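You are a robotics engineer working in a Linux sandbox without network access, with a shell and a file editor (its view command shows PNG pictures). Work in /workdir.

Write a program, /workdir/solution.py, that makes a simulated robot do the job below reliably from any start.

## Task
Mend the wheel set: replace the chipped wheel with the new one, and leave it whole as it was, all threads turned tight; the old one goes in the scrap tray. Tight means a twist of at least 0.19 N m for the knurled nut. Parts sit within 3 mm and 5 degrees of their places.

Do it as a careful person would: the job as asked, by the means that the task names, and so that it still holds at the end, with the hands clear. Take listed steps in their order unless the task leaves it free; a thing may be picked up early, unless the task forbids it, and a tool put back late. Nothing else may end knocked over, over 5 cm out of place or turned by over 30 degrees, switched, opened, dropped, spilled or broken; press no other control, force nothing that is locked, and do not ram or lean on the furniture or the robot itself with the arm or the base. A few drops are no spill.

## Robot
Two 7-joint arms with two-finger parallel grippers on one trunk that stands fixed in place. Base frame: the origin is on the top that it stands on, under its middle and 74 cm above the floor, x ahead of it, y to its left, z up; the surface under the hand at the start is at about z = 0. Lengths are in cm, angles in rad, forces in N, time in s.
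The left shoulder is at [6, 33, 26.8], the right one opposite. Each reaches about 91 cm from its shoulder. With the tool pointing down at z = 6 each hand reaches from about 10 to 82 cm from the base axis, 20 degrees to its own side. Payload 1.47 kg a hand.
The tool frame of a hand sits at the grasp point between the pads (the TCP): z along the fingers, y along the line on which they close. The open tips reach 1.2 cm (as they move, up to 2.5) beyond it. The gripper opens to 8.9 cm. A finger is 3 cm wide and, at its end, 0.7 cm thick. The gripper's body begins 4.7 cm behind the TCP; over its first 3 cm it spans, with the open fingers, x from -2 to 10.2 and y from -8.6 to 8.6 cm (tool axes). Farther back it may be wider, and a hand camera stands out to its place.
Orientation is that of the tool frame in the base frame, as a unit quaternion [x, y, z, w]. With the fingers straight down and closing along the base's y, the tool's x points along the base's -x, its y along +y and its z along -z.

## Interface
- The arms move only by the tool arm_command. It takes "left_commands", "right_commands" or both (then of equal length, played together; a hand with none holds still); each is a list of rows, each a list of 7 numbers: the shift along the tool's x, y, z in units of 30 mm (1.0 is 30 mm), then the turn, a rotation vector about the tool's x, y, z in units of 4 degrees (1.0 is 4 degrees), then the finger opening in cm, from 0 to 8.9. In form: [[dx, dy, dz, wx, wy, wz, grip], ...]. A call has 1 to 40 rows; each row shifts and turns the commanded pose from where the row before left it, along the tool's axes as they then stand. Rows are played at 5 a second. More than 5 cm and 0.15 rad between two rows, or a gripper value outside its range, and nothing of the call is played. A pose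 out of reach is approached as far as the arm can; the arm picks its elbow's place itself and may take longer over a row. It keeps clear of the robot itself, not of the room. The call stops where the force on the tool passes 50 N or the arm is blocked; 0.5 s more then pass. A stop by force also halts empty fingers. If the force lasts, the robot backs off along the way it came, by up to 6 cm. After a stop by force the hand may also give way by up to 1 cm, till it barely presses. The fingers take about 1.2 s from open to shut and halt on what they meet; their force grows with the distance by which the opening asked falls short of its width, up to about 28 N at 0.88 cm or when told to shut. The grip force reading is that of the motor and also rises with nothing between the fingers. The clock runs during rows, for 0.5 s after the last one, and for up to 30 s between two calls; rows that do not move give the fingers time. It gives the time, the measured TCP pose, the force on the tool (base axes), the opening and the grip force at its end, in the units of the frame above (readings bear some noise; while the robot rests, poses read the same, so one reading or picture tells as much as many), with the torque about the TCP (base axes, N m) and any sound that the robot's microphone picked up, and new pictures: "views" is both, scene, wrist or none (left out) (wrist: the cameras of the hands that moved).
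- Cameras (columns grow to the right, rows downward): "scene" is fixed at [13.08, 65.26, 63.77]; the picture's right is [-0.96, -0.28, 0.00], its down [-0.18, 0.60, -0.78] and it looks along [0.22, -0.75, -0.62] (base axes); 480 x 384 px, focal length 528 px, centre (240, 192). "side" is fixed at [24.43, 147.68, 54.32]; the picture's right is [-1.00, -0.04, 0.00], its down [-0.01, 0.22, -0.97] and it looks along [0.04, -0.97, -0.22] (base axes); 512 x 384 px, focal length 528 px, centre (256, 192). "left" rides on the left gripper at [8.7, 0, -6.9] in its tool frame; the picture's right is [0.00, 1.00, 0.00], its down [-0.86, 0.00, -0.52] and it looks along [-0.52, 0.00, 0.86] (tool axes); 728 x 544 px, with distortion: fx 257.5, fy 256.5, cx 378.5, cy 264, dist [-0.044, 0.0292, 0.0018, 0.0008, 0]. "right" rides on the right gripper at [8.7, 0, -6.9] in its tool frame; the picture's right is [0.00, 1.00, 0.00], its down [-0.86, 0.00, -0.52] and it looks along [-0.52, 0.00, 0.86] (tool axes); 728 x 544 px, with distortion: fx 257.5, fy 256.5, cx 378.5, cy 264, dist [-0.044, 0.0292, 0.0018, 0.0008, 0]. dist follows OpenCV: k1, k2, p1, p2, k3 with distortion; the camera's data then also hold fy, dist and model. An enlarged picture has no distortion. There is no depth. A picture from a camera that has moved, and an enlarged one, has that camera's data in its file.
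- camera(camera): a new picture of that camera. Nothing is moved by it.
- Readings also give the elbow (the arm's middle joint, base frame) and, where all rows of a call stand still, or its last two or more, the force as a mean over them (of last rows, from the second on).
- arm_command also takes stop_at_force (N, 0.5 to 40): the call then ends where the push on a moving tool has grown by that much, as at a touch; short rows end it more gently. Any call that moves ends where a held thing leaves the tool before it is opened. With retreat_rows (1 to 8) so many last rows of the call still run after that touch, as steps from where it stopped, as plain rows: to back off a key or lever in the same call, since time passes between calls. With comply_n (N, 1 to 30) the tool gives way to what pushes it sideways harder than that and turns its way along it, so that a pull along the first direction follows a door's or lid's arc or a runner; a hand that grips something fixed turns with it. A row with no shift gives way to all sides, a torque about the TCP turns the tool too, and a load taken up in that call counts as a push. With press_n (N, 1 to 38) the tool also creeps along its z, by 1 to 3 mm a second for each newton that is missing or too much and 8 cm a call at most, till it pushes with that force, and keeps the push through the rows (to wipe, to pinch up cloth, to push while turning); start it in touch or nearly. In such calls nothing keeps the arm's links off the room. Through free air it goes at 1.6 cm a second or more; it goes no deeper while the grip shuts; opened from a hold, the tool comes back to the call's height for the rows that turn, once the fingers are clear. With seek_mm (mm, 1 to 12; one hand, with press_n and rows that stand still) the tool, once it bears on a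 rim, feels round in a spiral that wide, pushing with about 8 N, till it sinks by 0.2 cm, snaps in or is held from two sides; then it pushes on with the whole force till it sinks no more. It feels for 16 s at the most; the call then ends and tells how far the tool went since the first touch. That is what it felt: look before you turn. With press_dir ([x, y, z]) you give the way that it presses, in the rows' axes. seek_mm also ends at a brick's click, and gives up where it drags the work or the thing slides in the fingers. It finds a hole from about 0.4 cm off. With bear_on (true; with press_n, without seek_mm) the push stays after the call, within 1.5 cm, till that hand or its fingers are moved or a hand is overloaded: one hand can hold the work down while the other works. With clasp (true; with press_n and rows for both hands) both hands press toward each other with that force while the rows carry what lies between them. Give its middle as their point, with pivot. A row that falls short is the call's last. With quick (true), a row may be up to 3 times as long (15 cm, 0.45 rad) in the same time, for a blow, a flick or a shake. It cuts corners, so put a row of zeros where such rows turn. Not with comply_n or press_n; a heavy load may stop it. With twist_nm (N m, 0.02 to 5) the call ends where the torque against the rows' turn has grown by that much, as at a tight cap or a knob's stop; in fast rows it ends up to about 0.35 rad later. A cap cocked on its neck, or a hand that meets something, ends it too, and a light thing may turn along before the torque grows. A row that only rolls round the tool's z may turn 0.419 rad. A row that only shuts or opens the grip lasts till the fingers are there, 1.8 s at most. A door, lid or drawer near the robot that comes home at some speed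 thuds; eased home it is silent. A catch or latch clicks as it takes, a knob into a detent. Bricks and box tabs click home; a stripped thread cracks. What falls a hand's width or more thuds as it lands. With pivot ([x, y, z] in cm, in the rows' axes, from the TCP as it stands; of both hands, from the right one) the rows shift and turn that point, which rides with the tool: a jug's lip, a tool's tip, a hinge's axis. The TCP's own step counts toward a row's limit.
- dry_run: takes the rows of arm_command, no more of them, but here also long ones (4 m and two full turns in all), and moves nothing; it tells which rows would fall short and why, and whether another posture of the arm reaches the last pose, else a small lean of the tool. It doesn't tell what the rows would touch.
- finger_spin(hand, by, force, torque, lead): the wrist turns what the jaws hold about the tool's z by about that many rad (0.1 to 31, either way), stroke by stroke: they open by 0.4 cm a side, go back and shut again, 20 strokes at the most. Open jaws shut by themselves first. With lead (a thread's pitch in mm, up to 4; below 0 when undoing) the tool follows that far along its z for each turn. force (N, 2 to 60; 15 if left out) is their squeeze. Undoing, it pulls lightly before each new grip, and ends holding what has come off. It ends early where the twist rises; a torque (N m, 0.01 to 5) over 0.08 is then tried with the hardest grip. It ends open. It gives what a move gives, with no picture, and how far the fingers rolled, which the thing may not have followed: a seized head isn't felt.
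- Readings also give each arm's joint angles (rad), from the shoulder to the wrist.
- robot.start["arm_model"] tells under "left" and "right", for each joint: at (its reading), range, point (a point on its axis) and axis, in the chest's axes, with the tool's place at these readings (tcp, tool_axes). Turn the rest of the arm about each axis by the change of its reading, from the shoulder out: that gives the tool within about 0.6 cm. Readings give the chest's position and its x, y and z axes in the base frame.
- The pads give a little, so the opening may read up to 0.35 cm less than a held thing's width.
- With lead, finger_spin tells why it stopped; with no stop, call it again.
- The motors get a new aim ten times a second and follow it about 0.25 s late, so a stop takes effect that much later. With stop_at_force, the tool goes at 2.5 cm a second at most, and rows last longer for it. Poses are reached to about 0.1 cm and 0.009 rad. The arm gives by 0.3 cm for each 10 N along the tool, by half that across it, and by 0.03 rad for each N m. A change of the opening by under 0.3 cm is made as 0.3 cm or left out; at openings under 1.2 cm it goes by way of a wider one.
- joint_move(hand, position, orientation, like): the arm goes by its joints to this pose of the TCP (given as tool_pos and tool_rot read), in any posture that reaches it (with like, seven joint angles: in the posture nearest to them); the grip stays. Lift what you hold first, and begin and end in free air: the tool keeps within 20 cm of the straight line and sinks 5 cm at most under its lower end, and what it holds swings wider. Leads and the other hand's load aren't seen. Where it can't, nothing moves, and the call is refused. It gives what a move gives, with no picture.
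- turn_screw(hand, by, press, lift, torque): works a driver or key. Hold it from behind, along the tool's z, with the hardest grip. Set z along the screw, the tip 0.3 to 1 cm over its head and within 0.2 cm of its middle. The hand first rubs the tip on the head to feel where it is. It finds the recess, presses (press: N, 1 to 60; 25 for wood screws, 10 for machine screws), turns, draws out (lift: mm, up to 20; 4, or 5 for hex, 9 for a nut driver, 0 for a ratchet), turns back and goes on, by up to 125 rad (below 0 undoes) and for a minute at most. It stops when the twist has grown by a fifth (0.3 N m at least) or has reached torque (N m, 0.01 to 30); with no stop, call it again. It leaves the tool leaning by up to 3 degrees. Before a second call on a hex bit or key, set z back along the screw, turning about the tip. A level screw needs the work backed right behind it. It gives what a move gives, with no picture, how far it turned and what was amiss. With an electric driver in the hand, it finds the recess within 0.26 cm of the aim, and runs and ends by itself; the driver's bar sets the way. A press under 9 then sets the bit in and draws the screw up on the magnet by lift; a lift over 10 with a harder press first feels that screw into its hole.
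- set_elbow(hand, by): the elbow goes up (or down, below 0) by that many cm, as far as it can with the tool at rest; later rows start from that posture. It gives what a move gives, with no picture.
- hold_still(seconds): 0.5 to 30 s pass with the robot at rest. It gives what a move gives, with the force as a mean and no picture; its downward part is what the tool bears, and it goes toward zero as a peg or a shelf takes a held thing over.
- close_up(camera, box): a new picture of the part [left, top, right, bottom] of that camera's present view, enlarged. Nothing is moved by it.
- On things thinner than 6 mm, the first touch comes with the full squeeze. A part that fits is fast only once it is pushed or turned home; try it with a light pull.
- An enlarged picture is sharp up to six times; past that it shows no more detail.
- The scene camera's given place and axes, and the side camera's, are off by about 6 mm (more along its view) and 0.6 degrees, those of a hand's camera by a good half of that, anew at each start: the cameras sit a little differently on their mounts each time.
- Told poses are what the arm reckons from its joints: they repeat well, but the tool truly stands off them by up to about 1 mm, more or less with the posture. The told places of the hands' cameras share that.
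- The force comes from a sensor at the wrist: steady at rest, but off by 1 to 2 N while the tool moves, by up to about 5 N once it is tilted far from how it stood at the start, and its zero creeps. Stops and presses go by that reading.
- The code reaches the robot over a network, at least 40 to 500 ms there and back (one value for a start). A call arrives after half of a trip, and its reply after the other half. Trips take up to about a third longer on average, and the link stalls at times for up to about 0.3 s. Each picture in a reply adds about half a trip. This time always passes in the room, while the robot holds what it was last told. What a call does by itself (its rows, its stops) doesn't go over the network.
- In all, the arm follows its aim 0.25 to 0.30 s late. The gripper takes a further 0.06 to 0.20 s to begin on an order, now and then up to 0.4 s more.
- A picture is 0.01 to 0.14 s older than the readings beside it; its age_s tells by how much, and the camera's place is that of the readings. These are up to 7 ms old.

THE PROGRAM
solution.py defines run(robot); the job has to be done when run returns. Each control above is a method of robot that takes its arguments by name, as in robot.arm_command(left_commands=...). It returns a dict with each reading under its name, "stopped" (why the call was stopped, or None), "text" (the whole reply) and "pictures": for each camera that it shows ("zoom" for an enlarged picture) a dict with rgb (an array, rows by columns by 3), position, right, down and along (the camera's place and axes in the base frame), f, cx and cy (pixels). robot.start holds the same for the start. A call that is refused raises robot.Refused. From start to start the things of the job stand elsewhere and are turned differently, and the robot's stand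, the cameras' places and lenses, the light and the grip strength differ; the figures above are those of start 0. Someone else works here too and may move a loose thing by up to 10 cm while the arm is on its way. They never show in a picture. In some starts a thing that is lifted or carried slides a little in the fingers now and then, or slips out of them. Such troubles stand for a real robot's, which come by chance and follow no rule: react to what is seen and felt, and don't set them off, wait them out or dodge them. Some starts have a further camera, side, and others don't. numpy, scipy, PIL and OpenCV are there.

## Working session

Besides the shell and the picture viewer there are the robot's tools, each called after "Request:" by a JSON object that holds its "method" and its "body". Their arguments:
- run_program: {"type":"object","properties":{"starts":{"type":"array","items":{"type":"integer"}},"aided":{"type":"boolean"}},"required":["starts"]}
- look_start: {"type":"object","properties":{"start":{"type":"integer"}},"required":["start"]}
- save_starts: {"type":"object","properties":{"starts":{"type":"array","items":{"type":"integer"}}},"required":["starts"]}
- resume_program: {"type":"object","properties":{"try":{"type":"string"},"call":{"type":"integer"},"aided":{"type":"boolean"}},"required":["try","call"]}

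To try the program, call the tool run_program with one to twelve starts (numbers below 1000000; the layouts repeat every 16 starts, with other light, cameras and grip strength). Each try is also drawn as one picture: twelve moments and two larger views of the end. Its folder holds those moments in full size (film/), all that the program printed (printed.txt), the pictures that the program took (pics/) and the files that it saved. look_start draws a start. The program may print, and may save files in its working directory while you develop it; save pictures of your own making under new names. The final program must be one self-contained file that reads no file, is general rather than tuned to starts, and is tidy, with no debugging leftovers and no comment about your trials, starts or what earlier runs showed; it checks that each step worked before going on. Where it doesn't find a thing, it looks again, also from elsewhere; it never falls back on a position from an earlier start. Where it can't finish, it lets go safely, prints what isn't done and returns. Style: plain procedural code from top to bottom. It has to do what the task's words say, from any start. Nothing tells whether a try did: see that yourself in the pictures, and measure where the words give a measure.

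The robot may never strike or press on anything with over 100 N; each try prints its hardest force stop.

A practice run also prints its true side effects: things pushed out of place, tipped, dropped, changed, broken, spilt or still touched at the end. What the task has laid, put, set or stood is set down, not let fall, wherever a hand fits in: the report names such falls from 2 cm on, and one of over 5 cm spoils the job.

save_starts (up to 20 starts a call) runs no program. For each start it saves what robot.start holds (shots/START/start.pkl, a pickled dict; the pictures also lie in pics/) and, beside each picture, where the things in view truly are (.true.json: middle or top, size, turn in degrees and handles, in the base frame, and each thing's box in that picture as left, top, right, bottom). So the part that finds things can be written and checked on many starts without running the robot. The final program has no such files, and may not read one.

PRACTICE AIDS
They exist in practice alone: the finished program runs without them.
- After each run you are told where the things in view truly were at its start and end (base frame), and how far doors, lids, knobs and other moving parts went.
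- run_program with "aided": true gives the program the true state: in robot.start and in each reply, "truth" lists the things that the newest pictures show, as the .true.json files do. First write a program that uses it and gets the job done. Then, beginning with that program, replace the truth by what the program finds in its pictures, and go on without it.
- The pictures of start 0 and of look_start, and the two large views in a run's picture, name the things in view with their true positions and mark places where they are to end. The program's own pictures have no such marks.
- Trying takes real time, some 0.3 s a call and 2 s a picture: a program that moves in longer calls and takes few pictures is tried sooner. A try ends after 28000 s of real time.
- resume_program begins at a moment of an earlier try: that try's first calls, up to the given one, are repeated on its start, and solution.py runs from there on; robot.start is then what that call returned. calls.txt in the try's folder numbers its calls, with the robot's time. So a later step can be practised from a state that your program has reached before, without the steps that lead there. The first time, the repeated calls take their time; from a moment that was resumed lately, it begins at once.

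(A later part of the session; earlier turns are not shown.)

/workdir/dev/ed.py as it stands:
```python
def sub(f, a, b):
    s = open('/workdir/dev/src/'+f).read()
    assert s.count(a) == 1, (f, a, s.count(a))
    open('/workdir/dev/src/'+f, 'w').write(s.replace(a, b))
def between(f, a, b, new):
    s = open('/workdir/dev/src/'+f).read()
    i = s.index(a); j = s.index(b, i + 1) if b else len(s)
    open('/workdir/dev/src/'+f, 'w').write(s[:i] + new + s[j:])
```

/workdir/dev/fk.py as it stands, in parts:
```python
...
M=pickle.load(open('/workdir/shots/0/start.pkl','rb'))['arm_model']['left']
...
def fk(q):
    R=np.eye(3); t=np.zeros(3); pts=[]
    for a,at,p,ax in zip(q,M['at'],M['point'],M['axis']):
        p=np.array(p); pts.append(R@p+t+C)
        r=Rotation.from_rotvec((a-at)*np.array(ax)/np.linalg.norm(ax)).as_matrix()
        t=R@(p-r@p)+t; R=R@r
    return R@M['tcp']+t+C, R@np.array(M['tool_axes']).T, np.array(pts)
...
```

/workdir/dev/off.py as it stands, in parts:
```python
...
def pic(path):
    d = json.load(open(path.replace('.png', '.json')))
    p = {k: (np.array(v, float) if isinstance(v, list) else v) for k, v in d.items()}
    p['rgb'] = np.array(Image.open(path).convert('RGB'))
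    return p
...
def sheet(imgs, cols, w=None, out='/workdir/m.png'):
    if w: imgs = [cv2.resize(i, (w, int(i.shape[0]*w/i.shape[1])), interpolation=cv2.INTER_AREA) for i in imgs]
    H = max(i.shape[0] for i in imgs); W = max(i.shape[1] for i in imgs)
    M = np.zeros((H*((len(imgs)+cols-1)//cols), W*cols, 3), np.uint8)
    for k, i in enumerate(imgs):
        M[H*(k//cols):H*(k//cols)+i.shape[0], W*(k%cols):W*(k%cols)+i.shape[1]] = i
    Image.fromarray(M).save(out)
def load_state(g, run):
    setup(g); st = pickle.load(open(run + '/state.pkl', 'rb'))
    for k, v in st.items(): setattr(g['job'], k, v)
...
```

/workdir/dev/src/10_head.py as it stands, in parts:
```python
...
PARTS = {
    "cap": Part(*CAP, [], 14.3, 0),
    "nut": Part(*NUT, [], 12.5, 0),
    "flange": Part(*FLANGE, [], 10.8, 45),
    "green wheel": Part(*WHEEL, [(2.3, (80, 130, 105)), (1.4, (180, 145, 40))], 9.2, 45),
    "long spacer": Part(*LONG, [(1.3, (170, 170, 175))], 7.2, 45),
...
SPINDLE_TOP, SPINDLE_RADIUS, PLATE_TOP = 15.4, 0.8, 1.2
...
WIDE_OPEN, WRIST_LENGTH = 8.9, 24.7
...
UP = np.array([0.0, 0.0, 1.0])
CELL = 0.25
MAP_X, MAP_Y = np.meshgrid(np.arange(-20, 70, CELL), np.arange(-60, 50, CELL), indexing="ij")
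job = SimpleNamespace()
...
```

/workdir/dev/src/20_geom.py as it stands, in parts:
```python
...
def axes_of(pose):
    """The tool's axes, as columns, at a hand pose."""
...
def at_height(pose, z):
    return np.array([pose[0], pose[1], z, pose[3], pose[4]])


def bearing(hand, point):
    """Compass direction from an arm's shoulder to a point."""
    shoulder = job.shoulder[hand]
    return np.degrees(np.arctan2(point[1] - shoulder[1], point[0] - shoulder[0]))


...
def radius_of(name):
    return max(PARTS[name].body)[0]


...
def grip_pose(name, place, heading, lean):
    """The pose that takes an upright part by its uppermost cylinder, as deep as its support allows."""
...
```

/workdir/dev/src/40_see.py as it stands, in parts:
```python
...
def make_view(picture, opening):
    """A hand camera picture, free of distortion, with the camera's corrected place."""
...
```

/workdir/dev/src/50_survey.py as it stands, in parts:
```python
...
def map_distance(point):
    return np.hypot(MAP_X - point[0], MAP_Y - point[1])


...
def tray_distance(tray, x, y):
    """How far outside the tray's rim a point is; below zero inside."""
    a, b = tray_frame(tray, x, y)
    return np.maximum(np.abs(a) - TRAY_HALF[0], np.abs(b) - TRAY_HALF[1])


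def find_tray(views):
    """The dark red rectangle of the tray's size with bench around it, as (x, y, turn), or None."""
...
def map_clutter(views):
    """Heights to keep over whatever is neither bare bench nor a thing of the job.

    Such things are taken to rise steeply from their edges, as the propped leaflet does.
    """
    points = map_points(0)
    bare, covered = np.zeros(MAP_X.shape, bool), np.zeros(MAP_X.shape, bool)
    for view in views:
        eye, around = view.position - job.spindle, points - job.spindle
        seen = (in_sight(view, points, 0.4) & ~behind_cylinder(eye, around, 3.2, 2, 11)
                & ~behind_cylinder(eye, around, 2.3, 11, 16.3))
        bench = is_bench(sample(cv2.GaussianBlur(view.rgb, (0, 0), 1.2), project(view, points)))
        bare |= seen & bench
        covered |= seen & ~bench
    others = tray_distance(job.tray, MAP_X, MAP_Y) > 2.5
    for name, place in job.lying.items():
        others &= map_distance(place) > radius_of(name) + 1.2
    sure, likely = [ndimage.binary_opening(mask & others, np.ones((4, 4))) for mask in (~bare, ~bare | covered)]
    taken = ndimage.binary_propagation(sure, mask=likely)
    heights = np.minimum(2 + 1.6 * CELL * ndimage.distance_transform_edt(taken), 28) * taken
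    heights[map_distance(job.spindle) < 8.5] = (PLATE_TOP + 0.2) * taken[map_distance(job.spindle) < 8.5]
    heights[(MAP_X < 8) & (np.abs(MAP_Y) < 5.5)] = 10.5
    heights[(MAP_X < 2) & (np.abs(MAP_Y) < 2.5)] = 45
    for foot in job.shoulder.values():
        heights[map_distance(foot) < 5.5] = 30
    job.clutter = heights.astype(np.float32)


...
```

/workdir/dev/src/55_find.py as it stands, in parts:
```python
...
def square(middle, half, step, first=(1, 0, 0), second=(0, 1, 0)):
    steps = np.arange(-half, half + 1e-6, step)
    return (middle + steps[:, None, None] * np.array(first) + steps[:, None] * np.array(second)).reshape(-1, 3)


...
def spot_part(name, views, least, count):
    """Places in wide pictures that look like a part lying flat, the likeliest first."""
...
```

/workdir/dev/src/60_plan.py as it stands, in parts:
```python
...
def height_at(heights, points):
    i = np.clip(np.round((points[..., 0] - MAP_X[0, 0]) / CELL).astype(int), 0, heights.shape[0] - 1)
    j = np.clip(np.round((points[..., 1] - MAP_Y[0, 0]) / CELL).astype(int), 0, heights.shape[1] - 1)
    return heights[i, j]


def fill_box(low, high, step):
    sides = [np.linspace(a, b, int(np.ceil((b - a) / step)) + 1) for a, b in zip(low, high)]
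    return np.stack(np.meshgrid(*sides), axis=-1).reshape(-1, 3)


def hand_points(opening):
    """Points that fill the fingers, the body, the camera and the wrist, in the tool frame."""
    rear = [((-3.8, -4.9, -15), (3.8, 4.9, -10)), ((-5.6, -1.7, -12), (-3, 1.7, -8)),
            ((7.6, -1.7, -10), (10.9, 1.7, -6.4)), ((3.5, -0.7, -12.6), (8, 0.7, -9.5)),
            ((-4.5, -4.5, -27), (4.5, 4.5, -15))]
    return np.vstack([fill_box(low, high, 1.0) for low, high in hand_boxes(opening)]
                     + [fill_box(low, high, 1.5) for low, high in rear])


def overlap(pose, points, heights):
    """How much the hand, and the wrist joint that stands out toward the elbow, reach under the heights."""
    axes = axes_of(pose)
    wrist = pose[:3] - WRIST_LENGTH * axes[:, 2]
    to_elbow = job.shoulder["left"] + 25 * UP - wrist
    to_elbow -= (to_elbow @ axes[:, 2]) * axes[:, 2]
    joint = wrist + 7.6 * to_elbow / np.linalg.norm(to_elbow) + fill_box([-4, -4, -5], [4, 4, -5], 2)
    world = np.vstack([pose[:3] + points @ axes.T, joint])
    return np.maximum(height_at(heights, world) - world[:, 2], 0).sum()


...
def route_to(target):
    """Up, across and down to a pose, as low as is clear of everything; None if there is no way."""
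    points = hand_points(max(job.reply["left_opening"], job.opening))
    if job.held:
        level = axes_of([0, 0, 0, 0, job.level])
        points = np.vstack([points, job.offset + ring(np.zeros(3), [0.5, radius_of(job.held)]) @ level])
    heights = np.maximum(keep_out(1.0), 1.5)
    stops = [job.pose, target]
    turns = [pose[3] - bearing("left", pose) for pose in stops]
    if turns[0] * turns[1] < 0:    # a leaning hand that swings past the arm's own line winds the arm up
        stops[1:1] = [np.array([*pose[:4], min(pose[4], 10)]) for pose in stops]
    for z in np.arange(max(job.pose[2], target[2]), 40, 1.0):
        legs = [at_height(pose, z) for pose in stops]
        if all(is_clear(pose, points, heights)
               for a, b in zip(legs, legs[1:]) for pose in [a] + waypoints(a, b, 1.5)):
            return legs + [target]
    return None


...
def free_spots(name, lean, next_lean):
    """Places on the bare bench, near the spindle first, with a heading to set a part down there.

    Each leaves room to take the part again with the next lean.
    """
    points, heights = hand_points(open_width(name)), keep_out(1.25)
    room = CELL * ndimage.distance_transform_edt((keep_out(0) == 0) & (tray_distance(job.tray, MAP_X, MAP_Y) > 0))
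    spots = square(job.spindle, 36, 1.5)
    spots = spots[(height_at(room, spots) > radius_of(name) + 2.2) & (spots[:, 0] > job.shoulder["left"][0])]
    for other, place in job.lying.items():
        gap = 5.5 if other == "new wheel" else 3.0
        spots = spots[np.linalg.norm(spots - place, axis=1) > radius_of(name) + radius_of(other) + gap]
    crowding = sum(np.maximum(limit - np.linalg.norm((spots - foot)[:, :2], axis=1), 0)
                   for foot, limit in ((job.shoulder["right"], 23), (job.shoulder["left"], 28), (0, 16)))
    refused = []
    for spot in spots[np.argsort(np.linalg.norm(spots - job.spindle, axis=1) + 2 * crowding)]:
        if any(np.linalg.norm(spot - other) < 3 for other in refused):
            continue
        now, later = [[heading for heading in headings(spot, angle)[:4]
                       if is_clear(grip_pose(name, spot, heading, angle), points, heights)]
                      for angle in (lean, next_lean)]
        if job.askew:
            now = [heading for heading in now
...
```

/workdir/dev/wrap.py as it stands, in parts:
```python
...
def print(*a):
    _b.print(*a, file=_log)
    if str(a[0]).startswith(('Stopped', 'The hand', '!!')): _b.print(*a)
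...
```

View /workdir/runs/020_start83/film.png

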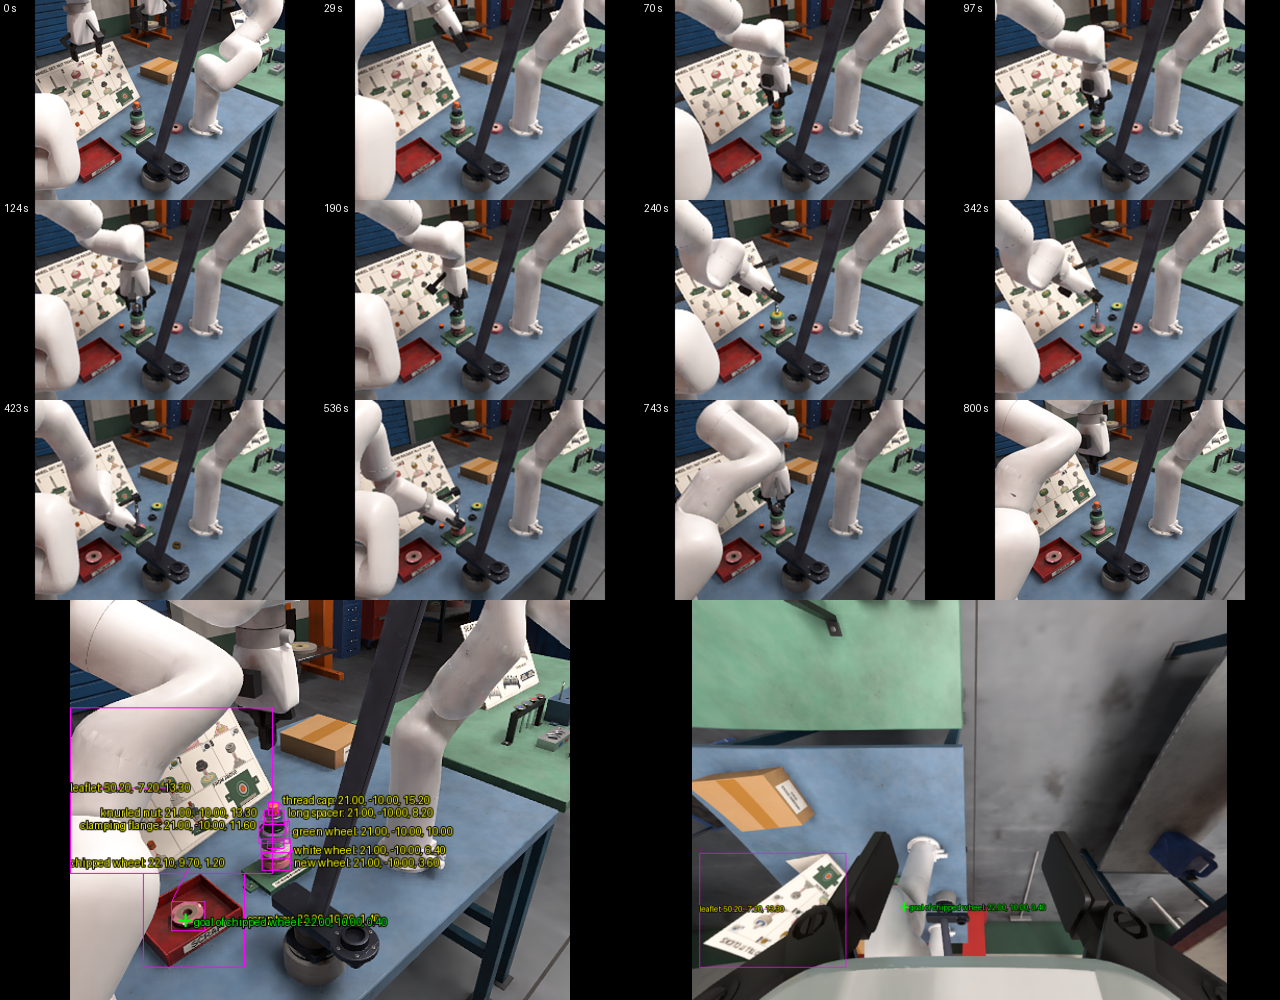

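```bash
cd /workdir; ls shots/ | tr '\n' ' '; ls shots/7 shots/7/pics; python3 - <<'EOF'
import json,glob
for s in (3,7,11):
    for f in glob.glob(f'/workdir/shots/{s}/pics/*scene*.true.json'):
        for t in json.load(open(f)) if isinstance(json.load(open(f)),list) else json.load(open(f)).get('things',[]):
            if 'leaf' in t['name'] or 'carton' in t['name']: print(s,t)
EOF
cat dev/fk.py | head -40; head -30 runs/020_start71/calls.txt | cut -c1-200
```

```text
0 1 10 11 12 13 14 15 2 3 4 5 6 7 8 9 shots/7:
pics
start.pkl

shots/7/pics:
000_left.json
000_left.png
000_left.true.json
000_right.json
000_right.png
000_right.true.json
000_scene.json
000_scene.png
000_scene.true.json
000_side.json
000_side.png
000_side.true.json
3 {'name': 'leaflet', 'centre': [48.2, -7.5, 13.3], 'size': [42.0, 19.3, 26.5], 'yaw': -79.0, 'tilt': 0, 'foot_top_z': [0.0, 26.5], 'box': [0, 72, 204, 275]}
3 {'name': 'dressing stick carton', 'centre': [53.0, -57.0, 3.0], 'size': [18.0, 20.0, 6.0], 'yaw': -83.0, 'tilt': 0, 'foot_top_z': [0.0, 6.0], 'box': [209, 100, 262, 154]}
7 {'name': 'leaflet', 'centre': [45.2, 1.5, 13.3], 'size': [42.0, 19.3, 26.5], 'yaw': -90.0, 'tilt': 0, 'foot_top_z': [0.0, 26.5], 'box': [201, 0, 410, 161]}
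7 {'name': 'dressing stick carton', 'centre': [53.0, -57.0, 3.0], 'size': [18.0, 20.0, 6.0], 'yaw': -83.0, 'tilt': 0, 'foot_top_z': [0.0, 6.0]}
11 {'name': 'leaflet', 'centre': [44.2, 3.4, 13.3], 'size': [42.0, 19.3, 26.5], 'yaw': -89.0, 'tilt': 0, 'foot_top_z': [0.0, 26.5], 'box': [228, 8, 423, 273]}
import sys; sys.path.insert(0,'/workdir/dev')
from off import *
load_src(globals())
M=pickle.load(open('/workdir/shots/0/start.pkl','rb'))['arm_model']['left']
C=np.array([0,0,26.81])
def fk(q):
    R=np.eye(3); t=np.zeros(3); pts=[]
    for a,at,p,ax in zip(q,M['at'],M['point'],M['axis']):
        p=np.array(p); pts.append(R@p+t+C)
        r=Rotation.from_rotvec((a-at)*np.array(ax)/np.linalg.norm(ax)).as_matrix()
        t=R@(p-r@p)+t; R=R@r
    return R@M['tcp']+t+C, R@np.array(M['tool_axes']).T, np.array(pts)
def solve(pose,known):
    def res(q):
        p,R,_=fk(q); return np.r_[p-pose[:3], 10*(R-axes_of(pose)).ravel(), 5*(q[[1,2,4,5,6]]-known)]
    best=min((optimize.least_squares(res,[j1,known[0],known[1],1.5,*known[2:]]) for j1 in (-1,0,1,2,-2)),key=lambda o:o.cost)
    return best.x, best.cost, fk(best.x)[2]
if __name__=='__main__':
    for pose,k in (([-5.37,-14.69,5.8,-199,45],[1.5,1.4,-.8,1.2,-1.4]),([21.26,-9.45,19.95,-106,45],[1,1.7,-1.1,.4,-.1]),([27.2,-23.7,2.5,-70,0],[-.8,2.5,.6,.9,-.4]),([9.42,-14.18,2.65,-201,45],[1.5,1.4,-.8,1.4,-1.7]),([9.94,5.05,3.05,-157,45],[1.5,1.3,-1,1.2,-1.4]),([20.35,-23.36,3.06,-170,45],[1.6,1.4,-.8,1.3,-1.5])):
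        q,c,P=solve(np.array(pose),np.array(k)); print(pose,q,round(c,2),'elbow',P[3],'wrist',P[5],'j7',P[6])
1 1.9 s arm_command
2 7.3 s joint_move
3 7.4 s dry_run
4 9.2 s arm_command
5 9.3 s camera
6 9.5 s dry_run
7 14.5 s arm_command
8 16.0 s set_elbow
9 16.1 s camera
10 16.2 s dry_run
11 19.2 s arm_command
12 19.3 s camera
13 19.5 s dry_run
14 21.5 s arm_command
15 21.6 s camera
16 24.5 s close_up
17 24.8 s dry_run
18 33.4 s arm_command
19 34.3 s arm_command
20 34.4 s close_up
21 34.6 s dry_run
22 37.7 s arm_command
23 37.8 s close_up
24 38.0 s dry_run
25 41.4 s arm_command
26 41.5 s close_up
27 41.8 s dry_run
28 44.2 s arm_command
29 44.3 s close_up
30 44.5 s dry_run
```

```bash
cd /workdir; cat > dev/t16.py <<'EOF'
import sys,re; sys.path.insert(0,'/workdir/dev')
from fk import *
LE={3:(48.2,-7.5,-79),7:(45.2,1.5,-90),11:(44.2,3.4,-89),8:(45.2,-9.3,-101),13:(59,-9.4,-100),14:(53.9,-19.1,-107)}
def leaf_pts(k):
    x,y,a=LE[k]; a=np.radians(a); u=np.array([np.cos(a),np.sin(a),0]); v=np.array([-np.sin(a),np.cos(a),0])
    s,t=np.meshgrid(np.arange(-21,21.1,0.5),np.linspace(0,1,60))
    return (np.array([x,y,0])+s[...,None]*u+(t[...,None]-0.5)*19.3*v+t[...,None]*26.5*UP).reshape(-1,3)
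from scipy.spatial import cKDTree
for run in sys.argv[1:]:
    st=int(run.split('start')[1]); T=cKDTree(leaf_pts(st%16)); load_state(globals(),run)
    prev=None; out=[]
    for l in open(run+'/log.txt'):
        m=re.match(r'# (\d+) (\S+) t\d+ \[(.*?)\] az(\S+)/(\S+) .* o (\S+) .* q \[(.*?)\] e \[(.*?)\]',l)
        if not m: continue
        pose=np.array([*map(float,m.group(3).split(',')),float(m.group(4)),float(m.group(5))]); q=np.array(m.group(7).split(),float)
        _,_,P=fk(q); hp=pose[:3]+hand_points(float(m.group(6)))@axes_of(pose).T
        d=T.query(hp)[0]; fore=T.query(np.linspace(P[3],P[5],20))[0].min(); w=T.query(np.linspace(P[5],P[6],5))[0].min()
        if d.min()<2.0 or fore<8: out.append('%s %s %s hand %.1f at %s fore %.1f wrist %.1f'%(m.group(1),m.group(2)[:40],pose.round(1),d.min(),hand_points(float(m.group(6)))[d.argmin()].round(0),fore,w))
    print(run); print('\n'.join(out[:30]))
EOF
python3 dev/t16.py runs/020_start71 runs/020_start83 runs/020_start67 runs/020_start59 runs/020_start72
```

```text
runs/020_start71
221 pick_up<fetch<put_on [  36.3  -40.9    5.1 -123.    45. ] hand 3.4 at [ -4.   0. -27.] fore 7.1 wrist 6.5
224 rise<pick_up<fetch [  36.3  -40.9    5.1 -123.    45. ] hand 3.3 at [ -4.   0. -27.] fore 7.1 wrist 6.5
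runs/020_start83
282 pick_up<fetch<put_on [  30.2  -28.9    2.8 -104.    45. ] hand 5.3 at [-1. -9. -4.] fore 7.8 wrist 7.8
283 set_fingers<take_hold<pick_up [  30.2  -28.9    2.8 -104.    45. ] hand 5.9 at [-1. -8. -4.] fore 7.8 wrist 7.8
296 follow<travel<pick_up [  26.2  -21.4    7.6 -146.    45. ] hand 7.6 at [ -4.  -4. -27.] fore 7.5 wrist 7.5
298 pick_up<fetch<put_on [  26.2  -21.5    6.  -145.    45. ] hand 6.8 at [ -4.  -4. -27.] fore 4.0 wrist 4.0
299 pick_up<fetch<put_on [  26.2  -21.5    3.5 -145.    45. ] hand 5.3 at [ -4.  -4. -27.] fore 4.0 wrist 4.0
300 set_fingers<take_hold<pick_up [  26.2  -21.5    3.5 -146.    45. ] hand 5.3 at [ -4.  -4. -27.] fore 4.0 wrist 4.0
301 rise<pick_up<fetch [  26.1  -21.5    6.1 -145.    45. ] hand 6.9 at [ -4.  -4. -27.] fore 4.0 wrist 4.0
runs/020_start67

runs/020_start59
160 feel_down<set_down<put_aside [  37.7  -38.     2.7 -101.    45. ] hand 1.3 at [ -4.  -4. -26.] fore 10.8 wrist 7.9
161 set_fingers<let_go<set_down [  37.7  -38.     2.7 -101.    45. ] hand 1.3 at [ -4.  -4. -26.] fore 10.8 wrist 7.9
255 pick_up<fetch<put_on [  37.8  -37.9    2.7 -101.    45. ] hand 1.3 at [ -4.  -4. -26.] fore 12.3 wrist 8.9
256 set_fingers<take_hold<pick_up [  37.8  -38.     2.7 -101.    45. ] hand 1.3 at [ -4.  -4. -26.] fore 12.3 wrist 8.9
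runs/020_start72
```

```bash
cd /workdir; cat > dev/t17.py <<'EOF'
import sys,re; sys.path.insert(0,'/workdir/dev')
from fk import *
exec(open('/workdir/dev/t16.py').read().split('from scipy.spatial')[0].split('from fk import *')[1])
imgs=[]
for run in sys.argv[1:]:
    st=int(run.split('start')[1]); load_state(globals(),run); P=leaf_pts(st%16)
    under=P[:,2]-height_at(job.clutter,P)
    print(run,'max under-estimate',under.max().round(1),P[under.argmax()].round(1))
    im=cv2.applyColorMap((np.clip(job.clutter,0,30)*8).astype(np.uint8),cv2.COLORMAP_VIRIDIS)[...,::-1].copy()
    for p,u in zip(P,under):
        i,j=int((p[0]+20)/CELL),int((p[1]+60)/CELL)
        if i<im.shape[0]: im[i,j]=(255,0,0) if u>1 else (255,255,255)
    for n,p in job.lying.items(): cv2.circle(im,(int((p[1]+60)/CELL),int((p[0]+20)/CELL)),8,(255,128,0),1)
    imgs.append(im[::-1,::-1].copy())
sheet(imgs,3)
EOF
rm -f m.png; python3 dev/t17.py runs/020_start71 runs/020_start83 runs/020_start59 runs/020_start72 runs/020_start77 runs/020_start78
```

```text
runs/020_start71 max under-estimate 13.7 [ 54.8 -19.5  26.5]
runs/020_start83 max under-estimate 9.0 [53.3 14.9 26.1]
runs/020_start59 max under-estimate 22.5 [ 54.2 -17.4  26.5]
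runs/020_start72 max under-estimate 5.8 [58.7  9.5 26.5]
runs/020_start77 max under-estimate 9.6 [72.2  9.6 26.5]
runs/020_start78 max under-estimate 14.8 [ 57.  -42.   26.5]
```

View /workdir/m.png

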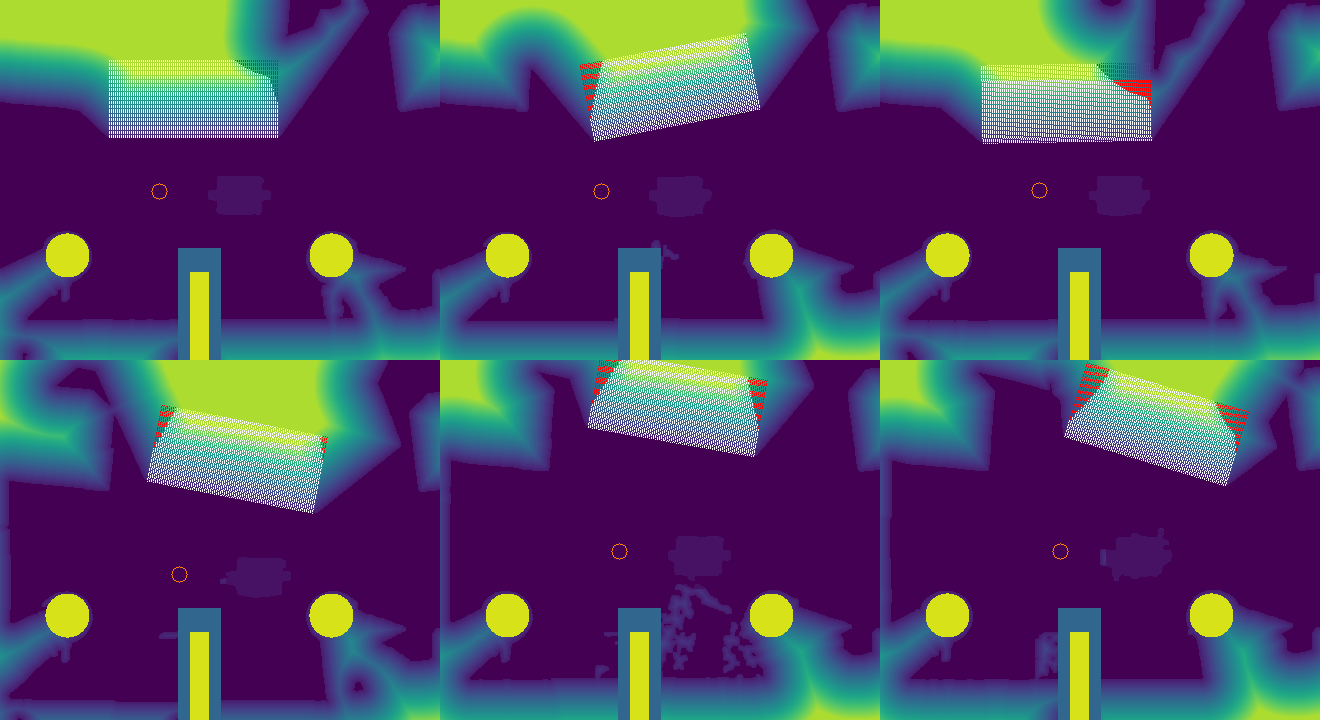

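```bash
cd /workdir; awk '/^# [0-9]+/{n=$2} n>=262 && n<=306' runs/020_start83/log.txt | grep '^#' | grep -v 'close_up\|dry' | sed 's/ F \[.*\] Tz [^ ]* / /' | cut -c1-170; python3 - <<'EOF'
import sys; sys.path.insert(0,'/workdir/dev')
from fk import *
for k in ('at','range','point','axis'): print(k, np.round(M[k],2).tolist())
print(M['tcp'])
EOF
```

```text
# 263 follow<travel<pick_up t547 [28.59, -36.26, 6.98] az-92/45 o 4.88 0.0 q [ 1.2  1.1 -0.3  1.1 -1.9 -0.6  1.8] e [18  7 36]  
# 265 pick_up<fetch<put_on t549 [28.49, -36.24, 5.4] az-92/45 o 4.88 0.0 q [ 1.2  1.1 -0.2  1.1 -1.9 -0.6  1.7] e [18  7 36]  
# 266 pick_up<fetch<put_on t551 [28.53, -36.24, 2.89] az-92/45 o 4.88 0.1 q [ 1.1  1.1 -0.2  1.1 -1.9 -0.5  1.6] e [19  7 35]  
# 267 set_fingers<take_hold<pick_up t553 [28.52, -36.23, 2.84] az-92/45 o 3.2 28.5 q [ 1.1  1.1 -0.2  1.1 -1.9 -0.5  1.6] e [19  7 35]  
# 268 rise<pick_up<fetch t554 [28.54, -36.17, 5.32] az-92/45 o 3.2 28.0 q [ 1.2  1.1 -0.2  1.1 -1.9 -0.6  1.7] e [18  7 36]  
# 270 follow<travel<spindle_heading t558 [21.18, -9.12, 19.49] az-106/45 o 3.2 27.9 q [ 1.   0.1 -0.2  2.3 -1.9 -0.7  1. ] e [12 27 55]  
# 272 slide_on<put_on t560 [21.16, -9.14, 19.2] az-106/45 o 3.2 28.2 q [ 1.   0.1 -0.2  2.3 -1.9 -0.7  1. ] e [12 27 55]  
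# 273 feel_down<work_down<slide_on t567 [21.24, -9.18, 10.08] az-106/45 o 3.2 28.1 q [ 0.9  0.3 -0.2  2.5 -1.4 -0.7  0.5] e [16 22 53] TOUCH 31  
# 274 set_fingers<let_go<put_on t569 [21.24, -9.18, 10.08] az-105/45 o 4.92 0.1 q [ 0.9  0.3 -0.2  2.5 -1.5 -0.7  0.5] e [16 22 53]  
# 276 follow<travel<spindle_heading t571 [21.24, -9.15, 20.29] az-106/45 o 4.92 0.1 q [ 0.9  0.1 -0.2  2.3 -1.9 -0.8  1.1] e [12 27 56]  
# 279 follow<travel<pick_up t575 [30.19, -28.89, 6.62] az-104/45 o 7.32 0.0 q [ 1.   1.  -0.1  1.3 -1.9 -0.7  1.3] e [22 11 39]  
# 281 pick_up<fetch<put_on t577 [30.11, -28.86, 5.18] az-104/45 o 7.32 0.1 q [ 1.   1.  -0.1  1.3 -1.9 -0.7  1.3] e [22 11 39]  
# 282 pick_up<fetch<put_on t579 [30.15, -28.87, 2.75] az-104/45 o 7.32 0.1 q [ 0.9  1.  -0.1  1.3 -1.8 -0.7  1.2] e [23 11 37]  
# 283 set_fingers<take_hold<pick_up t582 [30.15, -28.86, 2.78] az-104/45 o 5.6 27.4 q [ 0.9  1.  -0.1  1.3 -1.8 -0.7  1.2] e [23 11 37]  
# 284 rise<pick_up<fetch t583 [30.08, -28.84, 5.09] az-104/45 o 5.6 26.6 q [ 1.   1.  -0.1  1.3 -1.9 -0.7  1.3] e [22 11 39]  
# 286 follow<travel<spindle_heading t587 [21.09, -9.36, 19.35] az-105/45 o 5.6 27.4 q [ 0.9  0.1 -0.2  2.3 -1.9 -0.7  1. ] e [12 27 55]  
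# 288 slide_on<put_on t588 [21.21, -9.36, 19.13] az-105/45 o 5.6 27.5 q [ 0.9  0.1 -0.2  2.3 -1.9 -0.7  1. ] e [12 27 55]  
# 289 feel_down<work_down<slide_on t594 [21.17, -9.38, 11.95] az-106/45 o 5.6 27.7 q [ 0.9  0.3 -0.1  2.5 -1.5 -0.7  0.6] e [15 24 54] TOUCH 25  
# 290 set_fingers<let_go<put_on t596 [21.17, -9.38, 11.95] az-106/45 o 7.32 0.1 q [ 0.9  0.3 -0.1  2.5 -1.5 -0.7  0.6] e [15 24 54]  
# 292 follow<travel<spindle_heading t598 [21.2, -9.39, 20.03] az-106/45 o 7.32 0.0 q [ 0.9  0.1 -0.1  2.3 -1.9 -0.7  1.1] e [12 27 55]  
# 296 follow<travel<pick_up t602 [26.21, -21.45, 7.55] az-146/45 o 5.72 0.1 q [ 0.9  1.2 -0.2  0.8 -2.2 -1.3  1.1] e [24 10 32]  
# 298 pick_up<fetch<put_on t604 [26.19, -21.46, 5.96] az-145/45 o 5.72 0.1 q [ 0.9  1.3 -0.2  0.8 -2.2 -1.3  1.1] e [24 10 31]  
# 299 pick_up<fetch<put_on t607 [26.17, -21.48, 3.5] az-145/45 o 5.72 0.0 q [ 0.9  1.3 -0.2  0.8 -2.2 -1.3  1.1] e [24 10 29]  
# 300 set_fingers<take_hold<pick_up t608 [26.16, -21.49, 3.54] az-146/45 o 2.8 28.1 q [ 0.9  1.3 -0.2  0.8 -2.2 -1.3  1.1] e [24 10 29]  
# 301 rise<pick_up<fetch t610 [26.11, -21.48, 6.1] az-145/45 o 2.8 27.6 q [ 0.9  1.3 -0.2  0.8 -2.2 -1.3  1.1] e [24 10 30]  
# 303 follow<travel<spindle_heading t614 [21.22, -9.18, 20.18] az-105/45 o 2.8 27.8 q [ 0.6  0.1  0.1  2.3 -1.9 -0.7  1.1] e [12 28 56]  
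# 305 slide_on<put_on t615 [21.25, -9.2, 19.81] az-106/45 o 2.8 28.2 q [ 0.6  0.1  0.1  2.3 -1.9 -0.7  1.1] e [12 28 55]  
# 306 feel_down<work_down<slide_on t620 [21.22, -9.2, 14.34] az-106/45 o 2.8 28.4 q [ 0.6  0.2  0.2  2.4 -1.7 -0.7  0.7] e [15 26 54] TOUCH 20  
at [0.72, 0.04, 0.12, 1.74, -0.01, 1.36, -2.3]
range [[-3.05, 3.05], [-2.02, 2.06], [-3.05, 3.05], [-0.05, 3.16], [-3.05, 3.05], [-1.66, 3.11], [-3.05, 3.05]]
point [[6.0, 33.0, 0.0], [6.0, 33.0, 0.0], [6.96, 32.17, 29.28], [10.46, 28.26, 29.05], [33.9, 2.12, 29.4], [33.9, 2.12, 29.4], [38.97, -3.55, 19.7]]
axis [[0.0, 0.0, -1.0], [0.66, 0.75, 0.0], [-0.03, 0.03, -1.0], [0.74, 0.67, -0.01], [-0.65, 0.73, 0.21], [0.75, 0.67, 0.0], [0.0, 0.0, 1.0]]
[38.97, -3.55, 4.72]
```

```bash
cd /workdir/dev; cat > e1.py <<'EOF'
from ed import *
between('50_survey.py', "    heights = np.minimum(2 + 1.6", "    heights[(MAP_X < 8)", '''    heights = np.minimum(2 + 1.6 * CELL * ndimage.distance_transform_edt(taken), 28) * taken
    ahead = taken & (MAP_X > job.spindle[0] + 8.5)
    behind = CELL * np.cumsum(ahead, axis=0) > 3
    heights = np.maximum(heights, np.minimum(5 + 1.5 * CELL * np.cumsum(behind, axis=0), 28) * behind)
    heights[map_distance(job.spindle) < 8.5] = (PLATE_TOP + 0.2) * taken[map_distance(job.spindle) < 8.5]
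''')
sub('50_survey.py', "Such things are taken to rise steeply from their edges, as the propped leaflet does.",
 "Such things are taken to rise steeply from their edges and on behind them, as the propped leaflet does.")
EOF
python3 e1.py; rm e1.py
cat > t18.py <<'EOF'
import sys,re; sys.path.insert(0,'/workdir/dev')
from fk import *
def truth(k):
    for f in glob.glob(f'/workdir/shots/{k}/pics/*.true.json'):
        for t in json.load(open(f)):
            if t['name']=='leaflet': return t['centre'][0],t['centre'][1],t['yaw']
def leaf_pts(k):
    x,y,a=truth(k); a=np.radians(a); u=np.array([np.cos(a),np.sin(a),0]); v=np.array([-np.sin(a),np.cos(a),0])
    s,t=np.meshgrid(np.arange(-21,21.1,0.5),np.linspace(0,1,60))
    return (np.array([x,y,0])+s[...,None]*u+(t[...,None]-0.5)*19.3*v+t[...,None]*26.5*UP).reshape(-1,3)
def resurvey(run):
    load_state(globals(),run); L=open(run+'/log.txt').read().split('\n')
    n=sum(1 for l in L if ' camera overview<' in l and 'survey' in l)
    fs=sorted(glob.glob(run+'/pics/*left.png'), key=lambda f:int(f.split('/')[-1].split('_')[0]))[1:1+n]
    views=[make_view(pic(f),8.9) for f in fs]; job.lying={}; job.axis={}; job.held=None; job.askew=False
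    job.tray=find_tray(views)
    job.mounted=[name for name in reversed(PARTS) if name!='new wheel']
    map_clutter(views)
    for p in spot_part('new wheel',views,0.4,1): job.lying['new wheel'],job.axis['new wheel']=p,UP
    map_clutter(views); return views
def fake_reach(pose):
    ax=axes_of(pose); w=pose[:3]-24.7*ax[:,2]; e=job.shoulder['left']+10*UP-w; e-=(e@ax[:,2])*ax[:,2]; p5=w+7.6*e/np.linalg.norm(e)
    hp=pose[:3]+hand_points(7)@ax.T
    return np.linalg.norm(p5-job.shoulder['left'])<64 and np.hypot(hp[:,0]-6,hp[:,1]+33).min()>8 and np.hypot(hp[:,0],hp[:,1]).min()>6
if __name__=='__main__':
  import builtins
  P_=builtins.print
  def print(*a): pass
  imgs=[]
  for run in sys.argv[1:]:
    st=int(run.split('start')[1]); resurvey(run); P=leaf_pts(st%16)
    under=P[:,2]-height_at(job.clutter,P)
    im=cv2.applyColorMap((np.clip(job.clutter,0,30)*8).astype(np.uint8),cv2.COLORMAP_VIRIDIS)[...,::-1].copy()
    for p,u in zip(P,under):
        i,j=int((p[0]+20)/CELL),int((p[1]+60)/CELL)
        if i<im.shape[0] and (u>1 or p[2]<0.5): im[i,j]=(255,0,0) if u>1 else (255,255,255)
    im[np.abs(tray_distance(job.tray,MAP_X,MAP_Y))<0.2]=(200,0,0)
    out=[]; px=lambda p:(int((p[1]+60)/CELL),int((p[0]+20)/CELL))
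    for name in list(PARTS)[:7]:
        job.mounted.remove(name); lean=PARTS[name].lean
        for spot,h in free_spots(name,lean,lean):
            if fake_reach(grip_pose(name,spot,h,lean)):
                job.lying[name],job.axis[name]=spot,UP; out.append('%s(%.0f,%.0f)d%.0f t%.0f'%(name[:3],*spot[:2],np.hypot(spot[0]-6,spot[1]-33),h-bearing('left',spot)))
                cv2.line(im,px(spot),px(spot-6*np.array([np.cos(np.radians(h)),np.sin(np.radians(h)),0])),(255,255,255),1); break
        else: out.append(name+' NONE')
    for n,p in job.lying.items(): cv2.circle(im,px(p),int(radius_of(n)/CELL),(255,128,0) if n!='new wheel' else (255,100,200),1)
    P_(st%16,'under %.1f'%under.max(),' '.join(out))
    imgs.append(im[::-1,::-1].copy())
  sheet(imgs,3)
EOF
cd ..; rm -f m.png; python3 dev/t18.py runs/020_start71 runs/020_start83 runs/020_start59 runs/020_start72 runs/020_start77 runs/020_start78 runs/018_start49 runs/018_start53 runs/018_start60
```

```text
   tray [22. 10.  0.] score 0.99
   ranked [(0.81, [8.8, -14.1, 0.0])]Traceback (most recent call last):
  File "/workdir/dev/t18.py", line 31, in <module>
    st=int(run.split('start')[1]); resurvey(run); P=leaf_pts(st%16)
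                                                    ~~~~~~~~^^^^^^^
  File "/workdir/dev/t18.py", line 8, in leaf_pts
    x,y,a=truth(k); a=np.radians(a); u=np.array([np.cos(a),np.sin(a),0]); v=np.array([-np.sin(a),np.cos(a),0])
          ~~~~~^^^
  File "/workdir/dev/t18.py", line 6, in truth
    if t['name']=='leaflet': return t['centre'][0],t['centre'][1],t['yaw']
       ~^^^^^^^^
TypeError: string indices must be integers, not 'str'
```

View /workdir/m.png

```text
The path /workdir/m.png does not exist. Please provide a valid path.
```

```bash
cd /workdir; sed -i "s/for t in json.load(open(f)):/for t in json.load(open(f))['things']:/" dev/t18.py; python3 dev/t18.py runs/020_start71 runs/020_start83 runs/020_start59 runs/020_start72 runs/020_start77 runs/020_start78 runs/018_start49 runs/018_start53 runs/018_start60 | grep -v '^  '
```

```text
7 under 0.0 cap(28,-17)d55 t30 nut(27,-23)d60 t0 fla(30,-31)d68 t-35 gre(19,-25)d60 t-75 lon(28,-38)d75 t-35 whi(25,-46)d81 t-35 sho(30,22)d27 t-55
3 under 3.4 cap(30,-8)d48 t30 nut(30,-16)d54 t30 fla(26,-22)d58 t-95 gre(30,-29)d67 t-35 lon(29,-37)d73 t-35 whi(35,20)d31 t-75 sho(6,-16)d49 t-95
11 under 0.0 cap(29,-17)d55 t0 nut(11,-13)d46 t60 fla(32,-31)d69 t-35 gre(29,-38)d75 t-35 lon(11,-20)d54 t-95 whi(24,-46)d81 t-35 sho(39,-43)d83 t-35
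8 under 0.1 cap(26,-20)d56 t0 nut(26,-26)d62 t30 fla(29,-0)d40 t-35 gre(26,-44)d79 t-35 lon(29,7)d35 t-75 whi(23,-35)d70 t-35 sho(28,15)d28 t-75
13 under 2.0 cap(30,-10)d50 t60 nut(36,-15)d57 t0 fla(35,-6)d48 t-55 gre(35,3)d41 t-95 lon(42,-12)d58 t-35 whi(30,-36)d73 t-35 sho(41,-3)d50 t-75
14 under 3.5 cap(30,-11)d50 t60 nut(32,-18)d57 t60 fla(36,-12)d54 t-55 gre(35,-3)d46 t-95 lon(33,-26)d64 t-55 whi(35,6)d39 t-95 sho(42,-0)d49 t-35
1 under 3.9 cap(30,-16)d54 t30 nut(12,-11)d44 t0 fla(36,-16)d57 t-55 gre(28,-37)d73 t-55 lon(34,-8)d50 t-55 whi(43,-13)d59 t-35 sho(34,-1)d44 t-75
5 under 3.1 cap(26,-22)d59 t0 nut(29,-28)d66 t0 fla(29,-36)d73 t-35 gre(31,11)d34 t-55 lon(22,-27)d62 t-75 whi(26,-43)d79 t-35 sho(22,-34)d69 t-35
12 under 0.0 cap(30,-8)d48 t30 nut(30,-16)d55 t30 fla(25,-22)d58 t-75 gre(34,-2)d45 t-35 lon(33,-23)d63 t-35 whi(34,7)d39 t-95 sho(28,-29)d66 t-75
```

View /workdir/m.png

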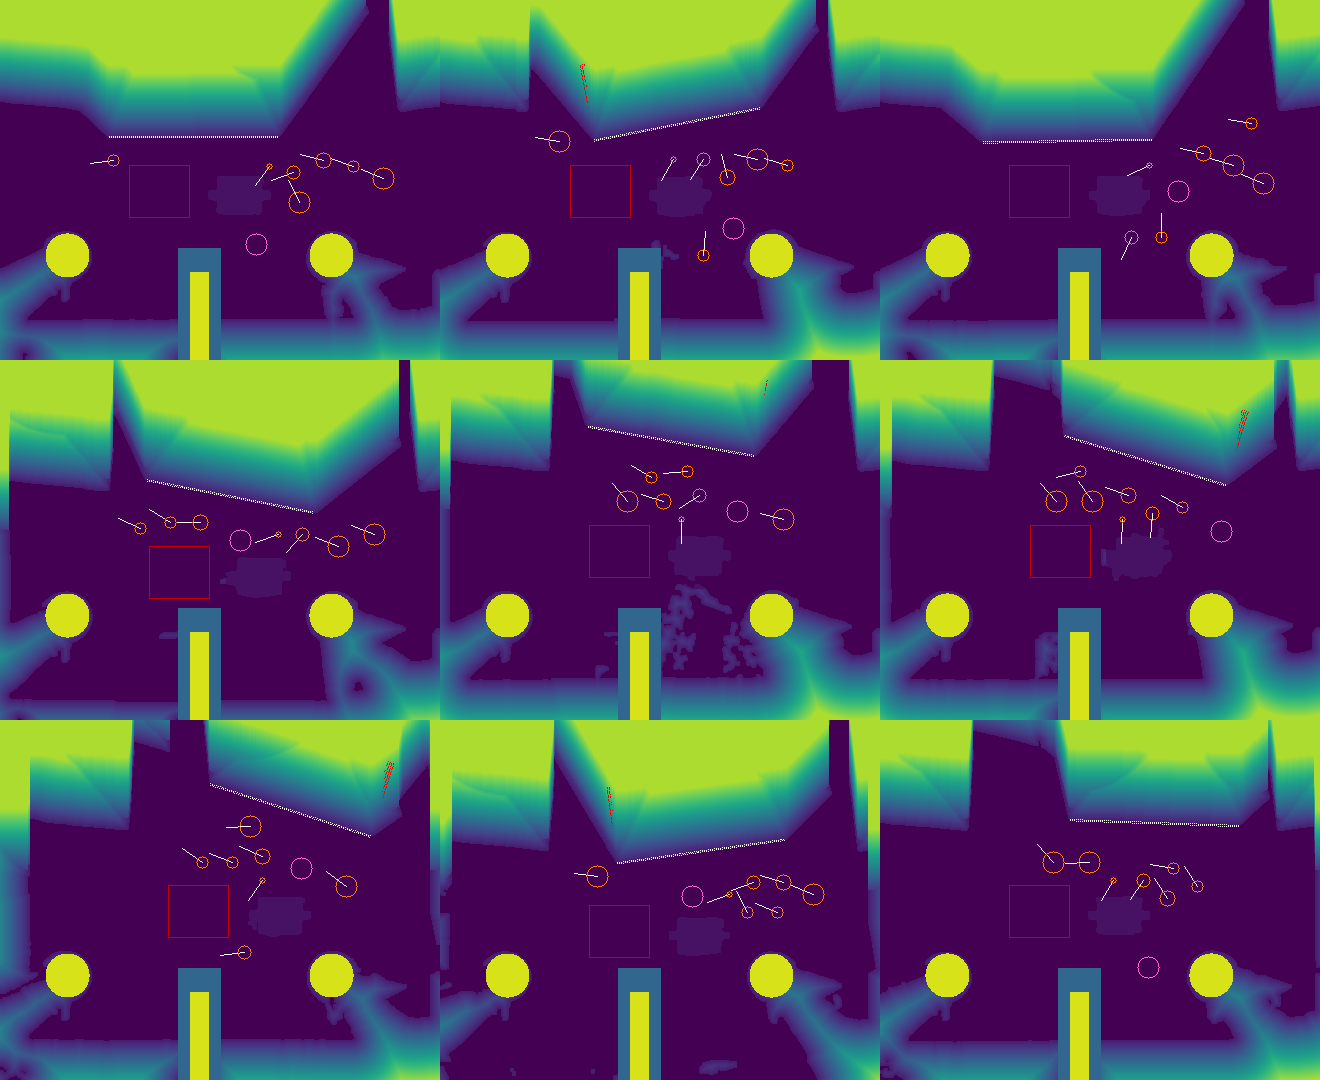

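```bash
cd /workdir/dev; cat > e1.py <<'EOF'
from ed import *
between('60_plan.py', "    spots = square(job.spindle, 36, 1.5)", "    refused = []", '''    spots = square(job.spindle, 40, 1.0)
    spots = spots[(height_at(room, spots) > radius_of(name) + 1.8) & (spots[:, 0] > job.shoulder["left"][0])]
    if "new wheel" in job.lying:
        spots = spots[np.linalg.norm(spots - job.lying["new wheel"], axis=1) > radius_of(name) + 7.5]
    left, right, base = [np.linalg.norm((spots - foot)[:, :2], axis=1) for foot in (*job.shoulder.values(), 0)]
    crowding = np.maximum([23 - right, 28 - left, 16 - base, left - 68], 0).sum(axis=0)
''')
between('60_plan.py', "    wrist = pose[:3] - WRIST_LENGTH * axes[:, 2]\n    to_elbow", "    world = np", '''    wrist = pose[:3] - WRIST_LENGTH * axes[:, 2]
    to_elbow = (job.shoulder["left"] + 25 * UP - wrist) * np.sign(job.reply["left_joint angles"][5] + 0.4)
    to_elbow -= (to_elbow @ axes[:, 2]) * axes[:, 2]
    joint = wrist + 7.6 * to_elbow / np.linalg.norm(to_elbow) + fill_box([-5, -5, -6], [5, 5, -6], 2)
''')
sub('60_plan.py', "((-4.5, -4.5, -27), (4.5, 4.5, -15))]", "((-4.5, -4.5, -21), (4.5, 4.5, -15)), ((-5.5, -5.5, -29), (5.5, 5.5, -22))]")
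between('60_plan.py', "    for z in np.arange(max(job.pose[2], target[2]), 40, 1.0):", "        if all(is_clear", '''    for z in np.arange(min(job.pose[2], target[2]), 40, 1.0):
        legs = [at_height(pose, max(z, pose[2])) for pose in stops]
''')
sub('60_plan.py', '"""Up, across and down to a pose, as low as is clear of everything; None if there is no way."""',
 '"""Up, across and down to a pose, as directly as is clear of everything; None if there is no way."""')
EOF
python3 e1.py; rm e1.py; cd ..; sed -i "s/    job.tray=find_tray(views)/    job.tray=find_tray(views); job.reply['left_joint angles']=[0,0,0,0,0,1,0]/" dev/t18.py
time python3 dev/t18.py runs/020_start71 runs/020_start83 runs/020_start59 runs/020_start72 runs/020_start77 runs/020_start78 runs/018_start49 runs/018_start53 runs/018_start60 | grep -v '^  '
```

```text
7 under 0.0 cap(28,-17)d55 t30 nut(26,-22)d58 t0 fla(31,-30)d68 t-35 gre(20,-25)d60 t-75 lon(25,-33)d69 t-55 whi(10,11)d22 t-95 sho(30,22)d26 t-55
3 under 3.4 cap(30,-14)d53 t30 nut(26,-20)d57 t0 fla(32,-26)d64 t-35 gre(26,-29)d65 t-55 lon(34,18)d32 t-55 whi(33,25)d28 t-35 sho(6,-16)d49 t-95
11 under 0.0 cap(29,-16)d54 t30 nut(10,-11)d44 t-30 fla(10,-19)d52 t-95 gre(31,-35)d72 t-35 lon(9,11)d22 t-95 whi(23,-35)d70 t-75 sho(28,22)d25 t-55
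8 under 0.1 cap(25,-20)d56 t30 nut(26,-25)d61 t30 fla(30,-1)d42 t-35 gre(32,8)d36 t-35 lon(22,-29)d64 t-55 whi(29,16)d29 t-55 sho(16,-29)d63 t-75
13 under 2.0 cap(30,-14)d53 t30 nut(31,-8)d48 t0 fla(36,-15)d57 t-55 gre(34,-2)d45 t-95 lon(39,-10)d54 t-55 whi(25,-32)d68 t-55 sho(42,-5)d52 t-55
14 under 3.5 cap(30,-11)d50 t60 nut(31,-18)d57 t60 fla(33,-7)d48 t-75 gre(38,-13)d56 t-35 lon(30,-26)d64 t-75 whi(36,-1)d45 t-55 sho(35,6)d40 t-55
1 under 3.9 cap(29,-15)d53 t60 nut(13,-11)d45 t0 fla(34,-16)d56 t-95 gre(35,-9)d51 t-75 lon(41,-21)d64 t-35 whi(27,-34)d70 t-55 sho(41,-16)d60 t-55
5 under 3.1 cap(26,-22)d59 t0 nut(28,-4)d43 t0 fla(29,-28)d65 t-35 gre(22,-28)d63 t-75 lon(30,9)d34 t-55 whi(29,-35)d72 t-35 sho(29,14)d30 t-35
12 under 0.0 cap(30,-6)d46 t30 nut(31,-12)d51 t30 fla(27,-21)d58 t-95 gre(34,-1)d44 t-95 lon(34,-19)d59 t-35 whi(34,-26)d65 t-55 sho(36,5)d41 t-55
real	1m32.708s
user	1m32.159s
sys	0m1.352s
```

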